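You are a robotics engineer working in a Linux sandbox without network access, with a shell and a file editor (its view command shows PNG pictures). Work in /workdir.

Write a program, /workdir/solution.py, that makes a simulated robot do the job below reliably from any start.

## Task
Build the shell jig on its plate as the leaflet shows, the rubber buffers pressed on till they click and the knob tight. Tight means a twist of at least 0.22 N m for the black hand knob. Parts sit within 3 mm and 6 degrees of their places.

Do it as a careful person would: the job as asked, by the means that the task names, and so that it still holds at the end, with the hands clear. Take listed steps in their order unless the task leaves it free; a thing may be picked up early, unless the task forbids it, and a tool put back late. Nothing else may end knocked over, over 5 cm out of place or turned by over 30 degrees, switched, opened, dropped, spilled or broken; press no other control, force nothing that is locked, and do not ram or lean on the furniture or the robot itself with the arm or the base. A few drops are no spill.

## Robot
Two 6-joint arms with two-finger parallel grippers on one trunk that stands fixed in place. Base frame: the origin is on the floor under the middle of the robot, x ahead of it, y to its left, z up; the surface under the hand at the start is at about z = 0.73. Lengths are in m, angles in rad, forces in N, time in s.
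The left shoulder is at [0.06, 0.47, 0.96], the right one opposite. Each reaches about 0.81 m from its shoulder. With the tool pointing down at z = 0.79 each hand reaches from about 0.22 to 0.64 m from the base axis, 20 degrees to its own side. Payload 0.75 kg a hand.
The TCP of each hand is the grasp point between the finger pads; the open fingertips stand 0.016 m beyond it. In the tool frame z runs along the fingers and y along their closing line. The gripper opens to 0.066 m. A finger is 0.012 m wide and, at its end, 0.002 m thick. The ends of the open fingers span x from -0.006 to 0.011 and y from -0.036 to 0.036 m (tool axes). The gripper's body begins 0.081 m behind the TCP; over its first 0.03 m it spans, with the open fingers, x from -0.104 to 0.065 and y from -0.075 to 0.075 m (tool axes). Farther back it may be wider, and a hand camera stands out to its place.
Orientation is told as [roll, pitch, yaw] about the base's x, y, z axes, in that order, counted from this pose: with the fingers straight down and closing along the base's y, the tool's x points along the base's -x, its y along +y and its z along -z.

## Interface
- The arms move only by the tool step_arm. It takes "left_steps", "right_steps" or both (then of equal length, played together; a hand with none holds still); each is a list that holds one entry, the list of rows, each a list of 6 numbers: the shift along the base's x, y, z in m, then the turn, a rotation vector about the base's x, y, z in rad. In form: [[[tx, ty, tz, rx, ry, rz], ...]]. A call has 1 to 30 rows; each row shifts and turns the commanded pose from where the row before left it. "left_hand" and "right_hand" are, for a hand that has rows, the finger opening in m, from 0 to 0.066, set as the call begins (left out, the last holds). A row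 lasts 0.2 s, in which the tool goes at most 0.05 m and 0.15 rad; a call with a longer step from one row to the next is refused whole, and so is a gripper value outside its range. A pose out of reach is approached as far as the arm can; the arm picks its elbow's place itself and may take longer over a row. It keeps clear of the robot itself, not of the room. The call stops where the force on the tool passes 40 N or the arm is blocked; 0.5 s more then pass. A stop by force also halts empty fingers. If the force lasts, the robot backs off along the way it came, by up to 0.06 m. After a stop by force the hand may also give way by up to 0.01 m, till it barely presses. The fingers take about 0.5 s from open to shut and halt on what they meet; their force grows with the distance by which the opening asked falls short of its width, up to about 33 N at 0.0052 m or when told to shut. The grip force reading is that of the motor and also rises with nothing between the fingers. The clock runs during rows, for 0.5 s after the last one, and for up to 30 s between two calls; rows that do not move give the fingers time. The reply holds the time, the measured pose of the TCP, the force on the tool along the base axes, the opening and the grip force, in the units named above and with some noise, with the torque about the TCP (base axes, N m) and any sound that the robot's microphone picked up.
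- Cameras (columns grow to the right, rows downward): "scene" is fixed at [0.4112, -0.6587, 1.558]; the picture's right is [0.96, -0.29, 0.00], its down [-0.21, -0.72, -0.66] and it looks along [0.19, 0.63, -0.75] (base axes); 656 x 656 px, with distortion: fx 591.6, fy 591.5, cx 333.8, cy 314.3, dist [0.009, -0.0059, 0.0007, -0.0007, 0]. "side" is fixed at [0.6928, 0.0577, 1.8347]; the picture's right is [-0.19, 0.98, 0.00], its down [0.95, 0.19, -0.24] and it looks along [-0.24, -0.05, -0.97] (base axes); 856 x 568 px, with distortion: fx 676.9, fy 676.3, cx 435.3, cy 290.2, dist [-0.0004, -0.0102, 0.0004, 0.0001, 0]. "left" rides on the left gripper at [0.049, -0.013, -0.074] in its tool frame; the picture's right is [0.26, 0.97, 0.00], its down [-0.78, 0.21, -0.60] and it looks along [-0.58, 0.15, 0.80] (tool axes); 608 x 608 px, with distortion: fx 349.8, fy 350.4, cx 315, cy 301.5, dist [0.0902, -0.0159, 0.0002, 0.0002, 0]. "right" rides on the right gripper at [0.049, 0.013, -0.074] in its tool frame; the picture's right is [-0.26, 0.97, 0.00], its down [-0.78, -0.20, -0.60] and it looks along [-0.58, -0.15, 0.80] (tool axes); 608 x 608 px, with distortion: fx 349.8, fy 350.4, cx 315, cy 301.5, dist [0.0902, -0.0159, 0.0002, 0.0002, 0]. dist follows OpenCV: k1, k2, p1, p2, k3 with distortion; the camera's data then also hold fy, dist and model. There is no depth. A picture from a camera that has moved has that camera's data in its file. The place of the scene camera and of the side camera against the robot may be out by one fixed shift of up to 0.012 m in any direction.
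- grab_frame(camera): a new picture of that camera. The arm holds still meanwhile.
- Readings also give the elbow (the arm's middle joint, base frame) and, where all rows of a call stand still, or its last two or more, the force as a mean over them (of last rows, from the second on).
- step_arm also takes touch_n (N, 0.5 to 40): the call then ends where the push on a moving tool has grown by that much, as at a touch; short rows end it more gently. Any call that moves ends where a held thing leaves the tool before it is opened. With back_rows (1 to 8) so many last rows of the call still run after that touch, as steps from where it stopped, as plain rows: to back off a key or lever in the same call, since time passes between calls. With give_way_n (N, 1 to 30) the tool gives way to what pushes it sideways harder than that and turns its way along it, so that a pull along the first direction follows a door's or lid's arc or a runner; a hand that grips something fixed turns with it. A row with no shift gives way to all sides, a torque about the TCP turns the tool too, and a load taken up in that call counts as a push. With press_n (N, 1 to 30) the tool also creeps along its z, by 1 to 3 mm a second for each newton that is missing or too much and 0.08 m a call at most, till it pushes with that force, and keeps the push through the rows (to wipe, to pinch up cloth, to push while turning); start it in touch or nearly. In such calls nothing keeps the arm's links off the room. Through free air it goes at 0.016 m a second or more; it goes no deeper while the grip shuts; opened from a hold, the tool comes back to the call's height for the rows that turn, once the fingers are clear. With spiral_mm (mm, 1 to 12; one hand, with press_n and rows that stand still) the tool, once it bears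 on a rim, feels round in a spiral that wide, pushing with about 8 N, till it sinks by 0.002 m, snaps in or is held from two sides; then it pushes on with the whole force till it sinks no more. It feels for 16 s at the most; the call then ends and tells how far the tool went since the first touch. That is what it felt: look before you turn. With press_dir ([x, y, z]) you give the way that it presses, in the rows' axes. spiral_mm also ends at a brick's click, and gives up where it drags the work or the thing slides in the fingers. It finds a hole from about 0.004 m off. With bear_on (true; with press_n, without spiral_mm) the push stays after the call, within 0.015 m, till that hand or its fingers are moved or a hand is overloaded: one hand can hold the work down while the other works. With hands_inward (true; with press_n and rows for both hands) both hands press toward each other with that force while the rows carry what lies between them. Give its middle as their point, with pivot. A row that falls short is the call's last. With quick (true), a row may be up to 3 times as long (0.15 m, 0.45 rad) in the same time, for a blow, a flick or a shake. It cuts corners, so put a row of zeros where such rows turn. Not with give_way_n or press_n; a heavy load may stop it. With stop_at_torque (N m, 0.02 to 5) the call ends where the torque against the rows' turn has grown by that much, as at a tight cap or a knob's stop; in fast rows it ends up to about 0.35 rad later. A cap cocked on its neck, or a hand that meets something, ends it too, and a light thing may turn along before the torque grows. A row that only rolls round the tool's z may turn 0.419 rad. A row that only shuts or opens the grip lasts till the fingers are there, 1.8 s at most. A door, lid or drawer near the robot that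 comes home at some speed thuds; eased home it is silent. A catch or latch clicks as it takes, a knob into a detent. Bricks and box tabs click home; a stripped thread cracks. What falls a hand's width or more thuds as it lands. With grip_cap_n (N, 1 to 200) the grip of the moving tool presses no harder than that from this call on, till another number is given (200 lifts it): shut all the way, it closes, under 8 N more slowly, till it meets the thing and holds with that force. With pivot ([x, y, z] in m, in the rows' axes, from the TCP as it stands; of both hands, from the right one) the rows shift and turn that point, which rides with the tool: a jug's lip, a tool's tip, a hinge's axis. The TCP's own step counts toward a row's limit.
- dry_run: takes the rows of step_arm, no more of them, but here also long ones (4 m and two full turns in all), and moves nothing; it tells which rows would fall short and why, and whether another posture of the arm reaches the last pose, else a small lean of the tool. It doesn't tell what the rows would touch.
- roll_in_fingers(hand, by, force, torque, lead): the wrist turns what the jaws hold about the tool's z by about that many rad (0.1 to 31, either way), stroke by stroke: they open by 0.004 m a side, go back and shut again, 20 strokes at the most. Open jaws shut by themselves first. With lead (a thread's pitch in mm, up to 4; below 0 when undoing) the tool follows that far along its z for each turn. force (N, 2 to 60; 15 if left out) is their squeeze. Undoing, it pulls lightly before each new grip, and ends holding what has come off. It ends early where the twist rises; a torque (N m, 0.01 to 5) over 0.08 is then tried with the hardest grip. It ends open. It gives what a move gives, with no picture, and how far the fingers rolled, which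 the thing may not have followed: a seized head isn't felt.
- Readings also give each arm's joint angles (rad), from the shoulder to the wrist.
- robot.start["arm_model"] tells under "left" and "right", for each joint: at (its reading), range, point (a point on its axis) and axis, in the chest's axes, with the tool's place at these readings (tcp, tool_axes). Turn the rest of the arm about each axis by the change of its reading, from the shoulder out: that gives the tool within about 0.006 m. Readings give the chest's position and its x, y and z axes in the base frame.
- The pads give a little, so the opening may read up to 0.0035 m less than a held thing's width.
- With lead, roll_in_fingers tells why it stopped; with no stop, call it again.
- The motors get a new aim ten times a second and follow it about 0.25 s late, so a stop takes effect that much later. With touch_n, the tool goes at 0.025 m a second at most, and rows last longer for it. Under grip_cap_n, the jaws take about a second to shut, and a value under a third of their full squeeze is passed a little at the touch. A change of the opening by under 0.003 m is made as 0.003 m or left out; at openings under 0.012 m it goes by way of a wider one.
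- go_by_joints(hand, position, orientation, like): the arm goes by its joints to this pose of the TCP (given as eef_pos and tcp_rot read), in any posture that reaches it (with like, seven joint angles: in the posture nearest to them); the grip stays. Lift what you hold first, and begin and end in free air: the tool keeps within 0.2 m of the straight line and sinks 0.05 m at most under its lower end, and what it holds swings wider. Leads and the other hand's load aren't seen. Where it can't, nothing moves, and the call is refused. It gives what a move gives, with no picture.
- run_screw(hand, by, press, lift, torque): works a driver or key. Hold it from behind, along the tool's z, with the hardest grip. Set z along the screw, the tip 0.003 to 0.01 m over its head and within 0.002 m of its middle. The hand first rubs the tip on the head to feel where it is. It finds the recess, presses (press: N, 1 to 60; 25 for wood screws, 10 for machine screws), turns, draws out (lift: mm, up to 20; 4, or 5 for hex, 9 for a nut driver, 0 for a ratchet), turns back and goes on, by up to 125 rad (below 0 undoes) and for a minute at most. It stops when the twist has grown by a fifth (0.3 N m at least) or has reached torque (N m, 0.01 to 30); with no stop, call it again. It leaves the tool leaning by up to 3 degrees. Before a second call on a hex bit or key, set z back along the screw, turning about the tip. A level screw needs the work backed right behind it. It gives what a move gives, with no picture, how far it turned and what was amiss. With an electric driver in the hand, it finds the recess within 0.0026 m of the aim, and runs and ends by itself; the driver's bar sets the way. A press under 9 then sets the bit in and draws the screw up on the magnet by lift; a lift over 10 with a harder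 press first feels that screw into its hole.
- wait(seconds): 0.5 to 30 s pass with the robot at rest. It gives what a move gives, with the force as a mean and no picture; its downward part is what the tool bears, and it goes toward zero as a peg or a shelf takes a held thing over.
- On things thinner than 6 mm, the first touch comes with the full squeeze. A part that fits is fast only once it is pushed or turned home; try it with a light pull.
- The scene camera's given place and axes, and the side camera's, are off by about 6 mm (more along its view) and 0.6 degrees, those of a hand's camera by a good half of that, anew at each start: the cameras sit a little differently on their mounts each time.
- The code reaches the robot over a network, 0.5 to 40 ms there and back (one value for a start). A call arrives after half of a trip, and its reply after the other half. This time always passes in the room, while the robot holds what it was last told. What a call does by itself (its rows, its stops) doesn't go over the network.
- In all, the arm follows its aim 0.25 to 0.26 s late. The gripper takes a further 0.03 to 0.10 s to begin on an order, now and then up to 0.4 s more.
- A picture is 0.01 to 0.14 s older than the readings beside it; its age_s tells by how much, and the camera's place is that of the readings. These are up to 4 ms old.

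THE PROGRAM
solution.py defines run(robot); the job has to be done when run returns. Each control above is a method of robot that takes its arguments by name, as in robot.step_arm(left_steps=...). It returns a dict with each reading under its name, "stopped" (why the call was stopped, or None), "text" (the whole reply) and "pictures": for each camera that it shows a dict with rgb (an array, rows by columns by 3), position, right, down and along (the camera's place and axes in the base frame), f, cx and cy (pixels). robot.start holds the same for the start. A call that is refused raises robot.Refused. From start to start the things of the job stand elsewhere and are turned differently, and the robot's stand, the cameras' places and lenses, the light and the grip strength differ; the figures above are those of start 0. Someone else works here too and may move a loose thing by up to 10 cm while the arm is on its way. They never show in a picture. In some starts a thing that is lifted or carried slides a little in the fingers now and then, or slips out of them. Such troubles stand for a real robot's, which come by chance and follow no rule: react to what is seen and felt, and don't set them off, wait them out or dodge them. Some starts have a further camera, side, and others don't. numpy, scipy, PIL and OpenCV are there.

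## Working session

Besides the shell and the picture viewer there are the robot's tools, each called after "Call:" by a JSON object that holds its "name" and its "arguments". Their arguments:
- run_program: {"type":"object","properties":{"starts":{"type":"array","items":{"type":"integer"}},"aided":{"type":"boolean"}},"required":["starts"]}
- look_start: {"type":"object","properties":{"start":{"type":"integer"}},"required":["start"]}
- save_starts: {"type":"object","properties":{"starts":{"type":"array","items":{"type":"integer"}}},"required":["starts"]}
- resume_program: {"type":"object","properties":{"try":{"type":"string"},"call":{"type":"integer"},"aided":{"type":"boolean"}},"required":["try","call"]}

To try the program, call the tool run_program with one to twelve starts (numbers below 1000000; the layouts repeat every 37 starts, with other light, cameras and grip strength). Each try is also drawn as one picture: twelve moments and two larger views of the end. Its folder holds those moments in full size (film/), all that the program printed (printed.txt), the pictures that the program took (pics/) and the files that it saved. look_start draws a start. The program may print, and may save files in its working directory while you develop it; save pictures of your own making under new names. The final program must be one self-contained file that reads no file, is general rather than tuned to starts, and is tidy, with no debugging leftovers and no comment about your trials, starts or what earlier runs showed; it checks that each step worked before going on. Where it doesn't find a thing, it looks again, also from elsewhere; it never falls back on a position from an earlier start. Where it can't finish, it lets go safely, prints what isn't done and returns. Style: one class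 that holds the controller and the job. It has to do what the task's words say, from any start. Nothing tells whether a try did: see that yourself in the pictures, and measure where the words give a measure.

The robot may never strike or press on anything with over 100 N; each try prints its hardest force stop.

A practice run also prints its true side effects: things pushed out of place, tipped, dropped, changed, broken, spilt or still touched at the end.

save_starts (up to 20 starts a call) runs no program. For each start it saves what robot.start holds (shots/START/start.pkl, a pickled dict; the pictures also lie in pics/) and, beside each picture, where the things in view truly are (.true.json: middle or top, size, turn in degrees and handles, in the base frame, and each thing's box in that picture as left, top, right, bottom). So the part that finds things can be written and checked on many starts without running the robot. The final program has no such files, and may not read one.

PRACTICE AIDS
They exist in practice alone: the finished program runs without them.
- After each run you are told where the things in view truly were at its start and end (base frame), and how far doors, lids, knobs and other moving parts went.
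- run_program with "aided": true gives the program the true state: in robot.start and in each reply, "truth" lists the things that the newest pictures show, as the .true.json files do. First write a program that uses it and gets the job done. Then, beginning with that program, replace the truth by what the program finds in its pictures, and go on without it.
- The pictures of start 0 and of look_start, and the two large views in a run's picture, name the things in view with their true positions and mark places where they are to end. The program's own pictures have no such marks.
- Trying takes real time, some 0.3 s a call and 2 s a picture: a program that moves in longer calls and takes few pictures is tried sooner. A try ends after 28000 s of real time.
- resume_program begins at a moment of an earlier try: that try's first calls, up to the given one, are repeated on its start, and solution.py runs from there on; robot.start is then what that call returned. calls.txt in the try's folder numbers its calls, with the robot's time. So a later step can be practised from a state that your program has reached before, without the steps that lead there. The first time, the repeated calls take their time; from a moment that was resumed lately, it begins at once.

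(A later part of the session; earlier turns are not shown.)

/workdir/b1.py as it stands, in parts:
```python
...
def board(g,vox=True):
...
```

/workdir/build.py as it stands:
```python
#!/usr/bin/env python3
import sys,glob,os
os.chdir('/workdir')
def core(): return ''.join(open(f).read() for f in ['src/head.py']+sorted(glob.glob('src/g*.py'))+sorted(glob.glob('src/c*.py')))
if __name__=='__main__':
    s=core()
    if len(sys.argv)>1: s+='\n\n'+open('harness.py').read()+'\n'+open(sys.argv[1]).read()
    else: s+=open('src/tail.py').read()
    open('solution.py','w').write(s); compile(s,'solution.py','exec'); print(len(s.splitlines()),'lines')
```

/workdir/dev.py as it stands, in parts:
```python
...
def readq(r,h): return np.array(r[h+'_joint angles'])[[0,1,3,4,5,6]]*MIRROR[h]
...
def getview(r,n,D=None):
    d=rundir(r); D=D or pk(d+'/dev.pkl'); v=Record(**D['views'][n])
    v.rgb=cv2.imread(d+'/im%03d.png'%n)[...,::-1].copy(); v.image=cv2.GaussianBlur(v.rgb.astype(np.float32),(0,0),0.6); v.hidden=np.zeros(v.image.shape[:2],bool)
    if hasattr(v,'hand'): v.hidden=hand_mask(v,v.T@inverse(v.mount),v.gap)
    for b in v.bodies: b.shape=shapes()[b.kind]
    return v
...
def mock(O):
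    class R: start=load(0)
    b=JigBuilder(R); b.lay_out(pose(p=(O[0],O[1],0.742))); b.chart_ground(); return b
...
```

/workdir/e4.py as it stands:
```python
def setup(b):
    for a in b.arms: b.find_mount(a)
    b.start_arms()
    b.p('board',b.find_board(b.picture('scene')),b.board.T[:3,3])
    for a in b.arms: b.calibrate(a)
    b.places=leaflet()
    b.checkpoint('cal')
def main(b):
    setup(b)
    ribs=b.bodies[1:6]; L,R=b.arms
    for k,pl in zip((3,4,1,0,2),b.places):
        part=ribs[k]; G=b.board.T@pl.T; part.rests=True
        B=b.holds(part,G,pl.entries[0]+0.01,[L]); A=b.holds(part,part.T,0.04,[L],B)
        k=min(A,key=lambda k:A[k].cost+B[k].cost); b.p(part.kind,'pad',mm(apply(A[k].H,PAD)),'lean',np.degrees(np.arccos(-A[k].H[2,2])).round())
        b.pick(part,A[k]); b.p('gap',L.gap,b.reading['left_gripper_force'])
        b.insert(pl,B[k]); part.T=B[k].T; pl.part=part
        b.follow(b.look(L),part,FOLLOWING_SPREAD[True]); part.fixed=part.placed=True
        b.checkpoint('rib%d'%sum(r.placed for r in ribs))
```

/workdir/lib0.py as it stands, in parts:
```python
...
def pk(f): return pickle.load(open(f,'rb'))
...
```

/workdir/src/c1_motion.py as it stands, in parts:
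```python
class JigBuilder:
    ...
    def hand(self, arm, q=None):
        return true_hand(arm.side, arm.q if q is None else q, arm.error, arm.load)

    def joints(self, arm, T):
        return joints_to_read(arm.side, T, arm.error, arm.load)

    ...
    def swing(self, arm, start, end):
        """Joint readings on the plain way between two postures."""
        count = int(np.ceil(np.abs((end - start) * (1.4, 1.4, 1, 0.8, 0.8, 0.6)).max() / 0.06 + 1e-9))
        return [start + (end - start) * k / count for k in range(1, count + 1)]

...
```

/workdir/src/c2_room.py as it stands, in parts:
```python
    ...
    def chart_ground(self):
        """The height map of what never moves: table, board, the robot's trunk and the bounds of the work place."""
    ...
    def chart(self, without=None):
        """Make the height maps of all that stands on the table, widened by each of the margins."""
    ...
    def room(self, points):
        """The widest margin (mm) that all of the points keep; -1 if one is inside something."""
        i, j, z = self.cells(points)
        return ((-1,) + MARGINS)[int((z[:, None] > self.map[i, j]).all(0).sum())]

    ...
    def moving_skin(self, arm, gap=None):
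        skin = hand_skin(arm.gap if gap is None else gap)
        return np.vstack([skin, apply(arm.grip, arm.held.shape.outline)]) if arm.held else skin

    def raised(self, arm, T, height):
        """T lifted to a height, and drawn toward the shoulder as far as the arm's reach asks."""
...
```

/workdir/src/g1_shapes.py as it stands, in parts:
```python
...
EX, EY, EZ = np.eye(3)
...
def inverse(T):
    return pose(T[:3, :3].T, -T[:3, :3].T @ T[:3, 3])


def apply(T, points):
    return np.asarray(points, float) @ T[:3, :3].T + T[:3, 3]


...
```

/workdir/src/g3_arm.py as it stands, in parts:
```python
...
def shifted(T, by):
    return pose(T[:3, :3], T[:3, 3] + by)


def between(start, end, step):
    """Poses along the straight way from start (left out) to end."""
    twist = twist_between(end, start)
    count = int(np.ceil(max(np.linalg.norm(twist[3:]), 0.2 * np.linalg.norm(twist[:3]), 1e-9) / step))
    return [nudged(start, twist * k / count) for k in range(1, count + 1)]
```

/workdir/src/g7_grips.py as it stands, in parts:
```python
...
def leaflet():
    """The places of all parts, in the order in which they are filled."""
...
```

```bash
cd /workdir && for f in runs/017*/log.txt; do case $f in *start6/*) continue;; esac; grep "lower to" $f | awk '{printf "%s:%s(%s,x%s) ", $5,$7,$9,$14}' | sed 's/-1.0:/\n  seat:/g' | tr -d '\n'; echo; done; cat > t.py <<'EOF'
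from dev import *
D=pk('runs/017_start2/dev.pkl'); v=getview('runs/017_start2',7,D); b=mock((0.52,0.08)); b.bodies=v.bodies; b.board=b.bodies[0]; b.chart_ground()
for a,e in zip(b.arms,D['errors']): a.error=e[:27]; a.q=readq(D['log'][-1][2],a.side)
L=b.left; part=b.bodies[4]; L.held=part; L.grip=inverse(b.hand(L))@shifted(part.T,0.033*EZ); L.gap=0.0115; b.chart(); pl=leaflet()[0]
T=shifted(b.board.T@pl.T,0.022*EZ)@inverse(L.grip); sk=b.moving_skin(L); print(b.joints(L,T).round(2),b.room(apply(T,sk)),b.room(apply(b.hand(L),sk)))
for h in (0.22,0.26,0.3,0.34):
    st=[b.raised(L,e,0.742+h) for e in (b.hand(L),T)]; print(h,[b.joints(L,s).round(2) for s in st],[b.room(apply(x,sk)) for x in between(b.hand(L),st[0],0.03)],[b.room(apply(b.hand(L,q),sk)) for q in b.swing(L,b.joints(L,st[0]),b.joints(L,st[1]))])
EOF
python3 t.py
```

```text
4.0:0.0(1,x-0.2)   seat:1.4(2,x0.5) 4.0:0.2(1,x0.0)   seat:1.0(1,x-0.2) 124.0:0.3(1,x0.3) 66.6:-1.6(1,x0.5) 48.6:0.5(1,x-0.1)   seat:1.1(1,x0.4) 107.0:-1.4(1,x-0.1) 66.6:2.3(1,x0.1) 48.6:2.1(1,x0.5)   seat:0.6(2,x-0.4) 107.0:0.3(1,x0.2) 66.6:-0.4(1,x-0.3) 48.6:0.1(1,x0.1)   seat:0.3(2,x-0.3) 
4.0:-2.6(1,x-1.2)   seat:2.0(3,x-0.6) 4.0:2.5(1,x-0.2)   seat:1.3(1,x-0.0) 124.0:1.4(2,x-0.4) 66.6:2.4(1,x0.6) 48.6:0.7(1,x0.2)   seat:1.0(2,x-0.9) 107.0:1.5(1,x-0.0) 66.6:2.2(1,x0.0) 48.6:-1.3(2,x-1.0)   seat:0.3(2,x-1.3) 107.0:1.1(1,x-0.7) 66.6:2.1(1,x-0.6) 48.6:1.3(1,x0.2)   seat:1.3(2,x-0.1) 
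4.0:-3.0(3,x-0.0)   seat:1.1(1,x-0.0) 4.0:0.5(1,x0.2)   seat:1.3(1,x0.6) 124.0:0.2(1,x-0.6) 66.6:0.3(1,x0.8) 48.6:1.5(1,x0.7)   seat:1.2(1,x1.4) 107.0:0.9(1,x-0.3) 66.6:1.1(1,x0.3) 48.6:-1.0(1,x-0.6)   seat:0.6(1,x-1.0) 107.0:0.5(1,x-0.4) 66.6:0.9(1,x0.0) 48.6:1.1(1,x-0.1)   seat:0.7(1,x0.9) 

4.0:1.3(1,x0.0)   seat:1.5(1,x-0.0) 4.0:0.5(2,x0.7)   seat:1.7(3,x0.7) 124.0:-0.3(1,x-0.2) 66.6:2.6(1,x2.1) 48.6:0.5(1,x0.1)   seat:1.4(1,x0.1) 107.0:-1.1(1,x-0.6) 66.6:-0.4(1,x-1.2) 48.6:0.9(1,x0.1)   seat:1.4(2,x0.4) 107.0:-0.5(1,x-1.8) 66.6:1.7(1,x-2.5) 48.6:0.2(1,x-0.1)   seat:0.1(1,x-0.7) 
4.0:7.8(3,x0.8) 4.0:6.5(3,x1.7) 4.0:6.7(3,x0.1) 4.0:6.5(3,x0.9) 4.0:5.8(3,x-0.0) 4.0:-0.5(1,x-1.3)   seat:1.9(3,x-1.2) 4.0:-0.4(1,x-0.8)   seat:1.2(1,x0.2) 124.0:-1.6(1,x0.1) 66.6:-0.1(2,x-1.2) 48.6:1.8(1,x0.4)   seat:1.5(1,x0.6) 107.0:1.0(1,x0.4) 66.6:0.4(1,x0.2) 48.6:-0.6(1,x-0.1)   seat:-0.1(1,x0.4) 107.0:-0.4(1,x-0.0) 66.6:0.1(1,x-0.2) 48.6:-1.2(1,x-0.2)   seat:0.8(1,x0.6) 
4.0:2.7(1,x0.1)   seat:1.4(1,x0.1) 4.0:-0.4(2,x-0.2)   seat:1.0(2,x-0.0) 124.0:-0.1(1,x1.0) 66.6:0.4(1,x0.6) 48.6:0.9(1,x0.6)   seat:0.5(2,x0.8) 107.0:-3.2(1,x0.3) 66.6:0.5(1,x0.4) 48.6:0.9(1,x0.0)   seat:1.1(1,x-0.2) 107.0:-0.9(1,x-0.0) 66.6:-0.9(1,x-1.2) 48.6:-2.0(1,x-0.8)   seat:0.4(1,x-0.6) 

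4.0:-0.5(2,x0.9)   seat:1.5(1,x0.9) 4.0:1.2(1,x-0.1)   seat:1.3(1,x-0.2) 124.0:1.5(1,x0.6) 66.6:3.3(1,x1.1) 48.6:1.6(1,x0.8)   seat:0.8(2,x1.4) 107.0:-1.9(2,x-2.1) 66.6:1.1(1,x-1.5) 48.6:2.3(1,x0.0)   seat:0.3(2,x-0.2) 107.0:0.1(1,x-0.2) 66.6:0.5(1,x-0.1) 48.6:-1.1(1,x0.1)   seat:3.8(3,x0.3) 
[-0.58  0.86  0.78 -0.25  1.28 -2.18] 16 16
0.22 [array([-0.11,  0.67,  0.93,  0.02,  1.83, -0.19]), array([-0.58,  0.87,  0.56, -0.24,  1.48, -2.24])] [16, 16] [12, -1, -1, -1, -1, -1, -1, -1, -1, 1, 8, 16, 16, 16, 16, 16, 16, 16, 16, 16, 16]
0.26 [array([-0.11,  0.68,  0.78,  0.01,  1.97, -0.19]), array([-0.58,  0.85,  0.47, -0.24,  1.59, -2.28])] [16, 16, 16, 16] [12, 5, 3, 0, -1, -1, -1, -1, 2, 12, 16, 16, 16, 16, 16, 16, 16, 16, 16, 16, 16]
0.3 [array([-0.11,  0.74,  0.55,  0.01,  2.15, -0.2 ]), array([-0.58,  0.76,  0.51, -0.24,  1.65, -2.29])] [16, 16, 16, 16, 16] [16, 16, 16, 16, 16, 16, 16, 16, 16, 16, 16, 16, 16, 16, 16, 16, 16, 16, 16, 16, 16]
0.34 [array([-0.1 ,  0.68,  0.51,  0.01,  2.25, -0.21]), array([-0.58,  0.7 ,  0.47, -0.24,  1.74, -2.32])] [16, 16, 16, 16, 16, 16] [16, 16, 16, 16, 16, 16, 16, 16, 16, 16, 16, 16, 16, 16, 16, 16, 16, 16, 16, 16, 16, 16]
```

```bash
cd /workdir && ls -la . src && wc -l src/*.py harness.py e4.py dev.py build.py && cat build.py && cat src/head.py src/g1_shapes.py
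```

```text
.:
total 3752
drwxr-xr-x  8 agent agent    4096 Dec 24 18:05 .
drwxr-xr-x 22 root  root     4096 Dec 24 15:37 ..
-rw-r--r--  1 agent agent     906 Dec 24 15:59 G.pkl
-rw-r--r--  1 agent agent     474 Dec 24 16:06 a1.py
-rw-r--r--  1 agent agent     969 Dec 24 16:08 a2.py
-rw-r--r--  1 agent agent    2924 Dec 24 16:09 a3.py
-rw-r--r--  1 agent agent     914 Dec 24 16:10 a4.py
-rw-r--r--  1 agent agent    4436 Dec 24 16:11 b1.py
-rw-r--r--  1 agent agent    1513 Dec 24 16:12 b2.py
-rw-r--r--  1 agent agent    2944 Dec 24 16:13 b3.py
-rw-r--r--  1 agent agent    1734 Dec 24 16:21 ba.py
-rw-r--r--  1 agent agent    2572 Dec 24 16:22 ba2.py
-rw-r--r--  1 agent agent    2734 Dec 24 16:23 ba3.py
-rw-r--r--  1 agent agent    2655 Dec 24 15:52 base.py
-rwxr-xr-x  1 agent agent     467 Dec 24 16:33 build.py
-rw-r--r--  1 agent agent    5610 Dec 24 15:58 cams.pkl
-rw-r--r--  1 agent agent    6786 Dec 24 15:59 cams2.pkl
-rw-r--r--  1 agent agent   14284 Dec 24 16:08 cams7.pkl
-rw-r--r--  1 agent agent    3087 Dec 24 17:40 dev.py
-rw-r--r--  1 agent agent    1715 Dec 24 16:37 e1.py
-rw-r--r--  1 agent agent    1179 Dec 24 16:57 e2.py
-rw-r--r--  1 agent agent     865 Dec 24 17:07 e3.py
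-rw-r--r--  1 agent agent     882 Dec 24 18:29 e4.py
-rw-r--r--  1 agent agent    1593 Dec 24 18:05 e5.py
-rw-r--r--  1 agent agent   13981 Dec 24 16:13 fing.pkl
-rw-r--r--  1 agent agent    5031 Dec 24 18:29 harness.py
-rw-r--r--  1 agent agent     952 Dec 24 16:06 kin.py
-rw-r--r--  1 agent agent      24 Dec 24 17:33 l1.txt
-rw-r--r--  1 agent agent      24 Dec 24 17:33 l2.txt
-rw-r--r--  1 agent agent    1942 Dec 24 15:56 lib0.py
-rw-r--r--  1 agent agent    2101 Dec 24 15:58 m1.py
-rw-r--r--  1 agent agent    2819 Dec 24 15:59 m2.py
-rw-r--r--  1 agent agent    5608 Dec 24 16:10 meas.py
-rw-r--r--  1 agent agent    1287 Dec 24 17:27 p1.py
-rw-r--r--  1 agent agent     895 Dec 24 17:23 p2.py
-rw-r--r--  1 agent agent     719 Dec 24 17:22 p3.py
-rw-r--r--  1 agent agent    1009 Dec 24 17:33 p4.py
drwxr-xr-x  2 agent agent    4096 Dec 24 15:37 pics
-rw-r--r--  1 agent agent 1639936 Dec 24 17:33 r1.pkl
-rw-r--r--  1 agent agent 1881207 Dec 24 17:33 r2.pkl
drwxr-xr-x 42 agent agent    4096 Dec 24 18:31 runs
-rw-r--r--  1 agent agent     418 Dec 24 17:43 sh.py
drwxr-xr-x 42 agent agent    4096 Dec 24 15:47 shots
-rw-r--r--  1 agent agent   75820 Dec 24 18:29 solution.py
-rw-r--r--  1 agent agent    3530 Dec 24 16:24 sp.py
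drwxr-xr-x  2 agent agent    4096 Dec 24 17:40 src
drwxr-xr-x  3 agent agent    4096 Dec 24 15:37 start0
-rw-r--r--  1 agent agent     815 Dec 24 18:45 t.py
drwxr-xr-x  2 agent agent    4096 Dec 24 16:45 v

src:
total 112
drwxr-xr-x 2 agent agent 4096 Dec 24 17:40 .
drwxr-xr-x 8 agent agent 4096 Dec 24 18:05 ..
-rw-r--r-- 1 agent agent 7005 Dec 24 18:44 c1_motion.py
-rw-r--r-- 1 agent agent 5355 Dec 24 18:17 c2_room.py
-rw-r--r-- 1 agent agent 5455 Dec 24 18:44 c3_look.py
-rw-r--r-- 1 agent agent 9642 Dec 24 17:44 c4_parts.py
-rw-r--r-- 1 agent agent 2550 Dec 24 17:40 c5_plan.py
-rw-r--r-- 1 agent agent 4474 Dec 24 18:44 c6_handle.py
-rw-r--r-- 1 agent agent 5358 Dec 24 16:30 g1_shapes.py
-rw-r--r-- 1 agent agent 9316 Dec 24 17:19 g2_view.py
-rw-r--r-- 1 agent agent 5140 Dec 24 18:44 g3_arm.py
-rw-r--r-- 1 agent agent 6906 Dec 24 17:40 g4_things.py
-rw-r--r-- 1 agent agent  317 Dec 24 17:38 g5_const.py
-rw-r--r-- 1 agent agent 3905 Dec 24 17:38 g6_finding.py
-rw-r--r-- 1 agent agent 4325 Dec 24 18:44 g7_grips.py
-rw-r--r-- 1 agent agent  211 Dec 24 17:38 head.py
  136 src/c1_motion.py
   98 src/c2_room.py
  102 src/c3_look.py
  163 src/c4_parts.py
   37 src/c5_plan.py
   84 src/c6_handle.py
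  136 src/g1_shapes.py
  178 src/g2_view.py
  111 src/g3_arm.py
  144 src/g4_things.py
    9 src/g5_const.py
   75 src/g6_finding.py
   75 src/g7_grips.py
    9 src/head.py
   75 harness.py
   18 e4.py
   50 dev.py
    9 build.py
 1509 total
#!/usr/bin/env python3
import sys,glob,os
os.chdir('/workdir')
def core(): return ''.join(open(f).read() for f in ['src/head.py']+sorted(glob.glob('src/g*.py'))+sorted(glob.glob('src/c*.py')))
if __name__=='__main__':
    s=core()
    if len(sys.argv)>1: s+='\n\n'+open('harness.py').read()+'\n'+open(sys.argv[1]).read()
    else: s+=open('src/tail.py').read()
    open('solution.py','w').write(s); compile(s,'solution.py','exec'); print(len(s.splitlines()),'lines')
from itertools import product
from types import SimpleNamespace as Record

import cv2
import numpy as np
from scipy import ndimage
from scipy.spatial import cKDTree
from scipy.spatial.transform import Rotation

# ---------------------------------------------------------------- small geometry
EX, EY, EZ = np.eye(3)
STILL = np.eye(4)


def turn(vector):
    """Rotation matrix of a rotation vector."""
    return cv2.Rodrigues(np.asarray(vector, float))[0]


def turn_between(new, old):
    """Rotation vector that takes the axes `old` to the axes `new`."""
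    return Rotation.from_matrix(new @ old.T).as_rotvec()


def unit(v):
    return v / np.maximum(np.linalg.norm(v, axis=-1, keepdims=True), 1e-12)


def wrap(angle):
    return (angle + np.pi) % (2 * np.pi) - np.pi


def pose(R=None, p=(0, 0, 0)):
    T = np.eye(4)
    T[:3, 3] = p
    if R is not None:
        T[:3, :3] = R
    return T


def inverse(T):
    return pose(T[:3, :3].T, -T[:3, :3].T @ T[:3, 3])


def apply(T, points):
    return np.asarray(points, float) @ T[:3, :3].T + T[:3, 3]


def nudged(T, twist, about=None):
    """T turned by twist[:3] about a point (its origin by default) and shifted by twist[3:]."""
    about = T[:3, 3] if about is None else about
    R = turn(twist[:3])
    return pose(R @ T[:3, :3], about + R @ (T[:3, 3] - about) + twist[3:])


def twist_between(new, old):
    return np.r_[turn_between(new[:3, :3], old[:3, :3]), new[:3, 3] - old[:3, 3]]


# ---------------------------------------------------------------- shapes (drawn in mm)
def ring(outline, z):
    return np.c_[np.asarray(outline, float), np.full(len(outline), float(z))]


def circle(r, x=0, y=0, n=32):
    a = np.arange(n) * 2 * np.pi / n
    return np.c_[x + r * np.cos(a), y + r * np.sin(a)]


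def oblong(x0, x1, y0, y1, r=0):
    if not r:
        return np.array([(x1, y1), (x0, y1), (x0, y0), (x1, y0)], float)
    a = np.linspace(0, np.pi / 2, 6)
    middles = oblong(x0 + r, x1 - r, y0 + r, y1 - r)
    return np.vstack([m + r * np.c_[np.cos(a + k * np.pi / 2), np.sin(a + k * np.pi / 2)]
                      for k, m in enumerate(middles)])


def slab(outline, z0, z1):
    return [ring(outline, z0), ring(outline, z1)]


def lathe(profile, x=0, y=0):
    return [ring(circle(r, x, y), z) for r, z in profile]


def loft_edges(rings, step):
    """Points on the edges of a surface through rings, with tangents and both faces' normals."""
    rings = np.array(rings)
    along = np.roll(rings, -1, axis=1) - rings
    across = np.diff(rings, axis=0)
    faces = unit(np.cross(along[:-1] + along[1:], across))
    up = np.tile(EZ, (1, rings.shape[1], 1))
    rising = np.sign(across[:, 0, 2]) if len(rings) > 1 else [-1, 1]
    capped = np.concatenate([-up * rising[0], faces, up * rising[-1]])
    start, span, one, two = (np.concatenate([a.reshape(-1, 3), b.reshape(-1, 3)]) for a, b in (
        (rings, rings[:-1]), (along, across), (capped[:-1], faces), (capped[1:], np.roll(faces, 1, axis=1))))
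    length = np.linalg.norm(span, axis=1)
    count = np.floor(length / step + 0.9173).astype(int)
    k = np.repeat(np.arange(len(count)), count)
    share = (np.arange(len(k)) - np.repeat(np.cumsum(count) - count, count) + 0.5) / count[k]
    sharp = ((one * two).sum(1) < 0.9) | (len(rings) == 1)
    return start[k] + share[:, None] * span[k], unit(span[k]), one[k], two[k], sharp[k], length[k] / count[k]


def voxels(lofts, size):
    """The solid that the lofts enclose, as a grid that stays a little inside its surface."""
    points = np.vstack([r for rings in lofts for r in rings])
    low, high = points.min(0) - 2 * size, points.max(0) + 2 * size
    nx, ny, nz = np.ceil((high - low) / size).astype(int)
    grid = np.zeros((nz, ny, nx), np.uint8)
    for k in range(nz):
        z = low[2] + (k + 0.5) * size
        for rings in lofts:
            for a, b in zip(rings, rings[1:]):
                if (a[0, 2] < z) != (b[0, 2] < z):
                    cut = a + (b - a) * (z - a[0, 2]) / (b[0, 2] - a[0, 2])
                    corners = np.round(((cut[:, :2] - low[:2]) / size - 0.5) * 16).astype(np.int32)
                    grid[k] ^= cv2.fillPoly(np.zeros((ny, nx), np.uint8), [corners], 1, shift=4)
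        grid[k] = cv2.erode(grid[k], np.ones((3, 3), np.uint8))
    grid[1:-1] &= grid[2:] & grid[:-2]
    return Record(grid=grid > 0, low=low / 1000, high=high / 1000, size=size / 1000)


def thinned(points, size):
    cells = np.round(points / size).astype(np.int64)
    return points[np.unique(cells @ (1 << 40, 1 << 20, 1), return_index=True)[1]]


def shape(*pieces):
    """Edges, solids and skin of a thing. A piece is (lofts, frame, edge step, voxel size or None)."""
    edges, solids, skin = [], [], []
    for lofts, frame, step, size in pieces:
        R = frame[:3, :3]
        for rings in lofts:
            point, tangent, one, two, sharp, length = loft_edges(rings, step)
            edges.append((apply(frame, point / 1000), tangent @ R.T, one @ R.T, two @ R.T, sharp, length / 1000))
        if size:
            solid = voxels(lofts, size)
            cells = np.argwhere(solid.grid & ~ndimage.binary_erosion(solid.grid))[:, ::-1]
            solids.append((frame, solid))
            skin.append(apply(frame, solid.low + (cells + 0.5) * solid.size))
    point, tangent, one, two, sharp, length = (np.concatenate(c) for c in zip(*edges))
    return Record(point=point, tangent=tangent, one=one, two=two, sharp=sharp, length=length, solids=solids,
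                  skin=thinned(np.vstack([point] + skin), 0.0007), outline=thinned(point, 0.003))
```

```bash
cd /workdir && cat src/g3_arm.py src/g5_const.py
```

```text
# ---------------------------------------------------------------- the arms
SHOULDER = {'left': np.array([0.06, 0.47, 0.96]), 'right': np.array([0.06, -0.47, 0.96])}
MIRROR = {'left': np.array([-1, 1, 1, -1, 1, -1]), 'right': np.ones(6)}
AXES = np.array([EZ, EY, EY, EZ, EY, EZ])
LINKS = np.array([(0, 0, 0), (0, 0, 0), (0.0595, 0, 0.3), (0, 0, 0.3), (0, 0, 0), (0, 0, 0)])
UPPER_ARM, FOREARM, WRIST_TO_TCP = np.linalg.norm(LINKS[2]), LINKS[3, 2], 0.1997
PAD = np.array([0.0027, 0, 0.012])

# What is unknown of an arm: where its joints read zero, how they sag, where its base and its hand sit,
# and a small rest that changes from move to move.
ZERO, SAG, BASE, TOOL, REST = np.s_[:6], np.s_[6:12], np.s_[12:15], np.s_[15:21], np.s_[21:]
ERROR_SPREAD = np.r_[0.025, 0.02, 0.02, [0.05] * 3, 0, [0.002] * 2, [0.008] * 3, [0.012] * 3, [0.008] * 3, [0.001] * 3,
                     [0.001] * 3, [0.0005] * 3]


def chain(side, q):
    """The TCP's pose, and each joint's axis and place, at the joint angles q."""
    R, p, axes, places = np.eye(3), SHOULDER[side], [], []
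    for angle, axis, link in zip(q, AXES, LINKS):
        p = p + R @ link
        R = R @ turn(axis * angle)
        axes.append(R @ axis)
        places.append(p)
    return pose(R, p + WRIST_TO_TCP * R[:, 2]), np.array(axes), np.array(places)


def joints_for(side, T):
    """Joint angles that bring the TCP to T, or as near as the stretched arm gets."""
    x, y, z = T[:3, 3] - WRIST_TO_TCP * T[:3, 2] - SHOULDER[side]
    far = (x * x + y * y + z * z - UPPER_ARM ** 2 - FOREARM ** 2) / (2 * UPPER_ARM * FOREARM)
    bend, kink = np.arccos(np.clip(far, -1, 1)), np.arctan2(LINKS[2, 0], LINKS[2, 2])
    waist = np.arctan2(y, x)
    lift = np.arctan2(np.hypot(x, y), z) - np.arctan2(FOREARM * np.sin(bend), UPPER_ARM + FOREARM * np.cos(bend))
    R = (turn(EZ * waist) @ turn(EY * (lift + bend))).T @ T[:3, :3]
    return np.array([waist, lift - kink, bend + kink, np.arctan2(R[1, 2], R[0, 2]),
                     np.arccos(np.clip(R[2, 2], -1, 1)), np.arctan2(R[2, 1], -R[2, 0])])


def torques(side, q, point, force):
    """The joint torques that push with a force at a point."""
    _, axes, places = chain(side, q)
    return np.cross(axes, point - places) @ force


def weight_torques(side, q, load=0.0):
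    """The joint torques that carry the arm and a load (kg) in its hand."""
    T, axes, places = chain(side, q)
    masses = ((places[1:3].mean(0), 0.8, 2), (places[2:4].mean(0), 0.75, 3),
              (apply(T, (-0.025, 0, -0.11)), 0.75, 6), (apply(T, (0, 0, 0.05)), load, 6))
    return sum(9.81 * mass * np.cross(axes, at - places)[:, 2] * (np.arange(6) < borne_by)
               for at, mass, borne_by in masses)


def true_hand(side, q, error, load=0.0):
    """Where the hand truly is when the joints read q."""
    T = chain(side, q + error[ZERO] - error[SAG] * weight_torques(side, q, load))[0]
    T = T @ nudged(np.eye(4), error[TOOL] + error[REST])
    return pose(T[:3, :3], T[:3, 3] + error[BASE])


def joints_to_read(side, T, error, load=0.0):
    """What the joints read when the hand truly is at T."""
    T = pose(T[:3, :3], T[:3, 3] - error[BASE]) @ inverse(nudged(np.eye(4), error[TOOL] + error[REST]))
    q = joints_for(side, T) - error[ZERO]
    return q + error[SAG] * weight_torques(side, q, load)


def error_slopes(side, q, error, load, about):
    """How the hand turns about a point and shifts with each of the arm's errors."""
    T, axes, places = chain(side, q + error[ZERO])
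    about = about - error[BASE]
    joints = np.c_[axes, np.cross(axes, about - places)]
    own = T[:3, :3].T
    tool = np.r_[np.c_[own, np.cross(own, about - T[:3, 3])], np.c_[0 * own, own]]
    return np.r_[joints, -joints * weight_torques(side, q, load)[:, None], np.eye(6)[3:], tool, tool].T


LOWEST = np.array([-1.9, -1.6, 0.36, -2.7, 0.3, -2.85])
HIGHEST = np.array([1.9, 1.15, 2.75, 2.7, 2.05, 2.85])
STIFFNESS = np.array([45, 125, 100, 20, 55, 15])
# A joint sags under the weight that it carries, and trails its aim by its friction (rad, rad per N m).
DROOP = np.array([0, 0.0029, 0.0023, 0.011, 0.005, 0.02])
FRICTION = np.array([0.0028, 0.0045, 0.007, 0.003, 0.003, 0.003])
LOAD_FRICTION = np.array([0, 0.0015, 0, 0, 0, 0])


def usual_lag(side, q, way, load):
    own, carried = weight_torques(side, q), weight_torques(side, q, load)
    return way * (FRICTION + LOAD_FRICTION * np.abs(carried)) + DROOP * own + (carried - own) / STIFFNESS


def tool_axes(heading, lean, roll=0.0):
    """Fingers down, leaning toward a heading, and rolled about their length."""
    return turn(EZ * heading) @ turn(-EY * lean) @ np.diag([-1.0, 1, -1]) @ turn(EZ * roll)


def heading_to(side, point):
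    return np.arctan2(*(point - SHOULDER[side])[1::-1])


def shifted(T, by):
    return pose(T[:3, :3], T[:3, 3] + by)


def between(start, end, step):
    """Poses along the straight way from start (left out) to end."""
    twist = twist_between(end, start)
    count = int(np.ceil(max(np.linalg.norm(twist[3:]), 0.2 * np.linalg.norm(twist[:3]), 1e-9) / step))
    return [nudged(start, twist * k / count) for k in range(1, count + 1)]




# The height map: its corner and size in the board's frame, how far the hands may go ahead and to the
# left, and the margins that it tells apart (mm).
MAP_CORNER, MAP_SIZE, BOUNDS = (-420, -680), (700, 1330), (240, 600)
MARGINS = (0, 1, 2, 3, 5, 8, 12, 16)
TABLE_TOP, TRUNK_FRONT, TRUNK_TOP = 0.73, 0.185, 0.835
```

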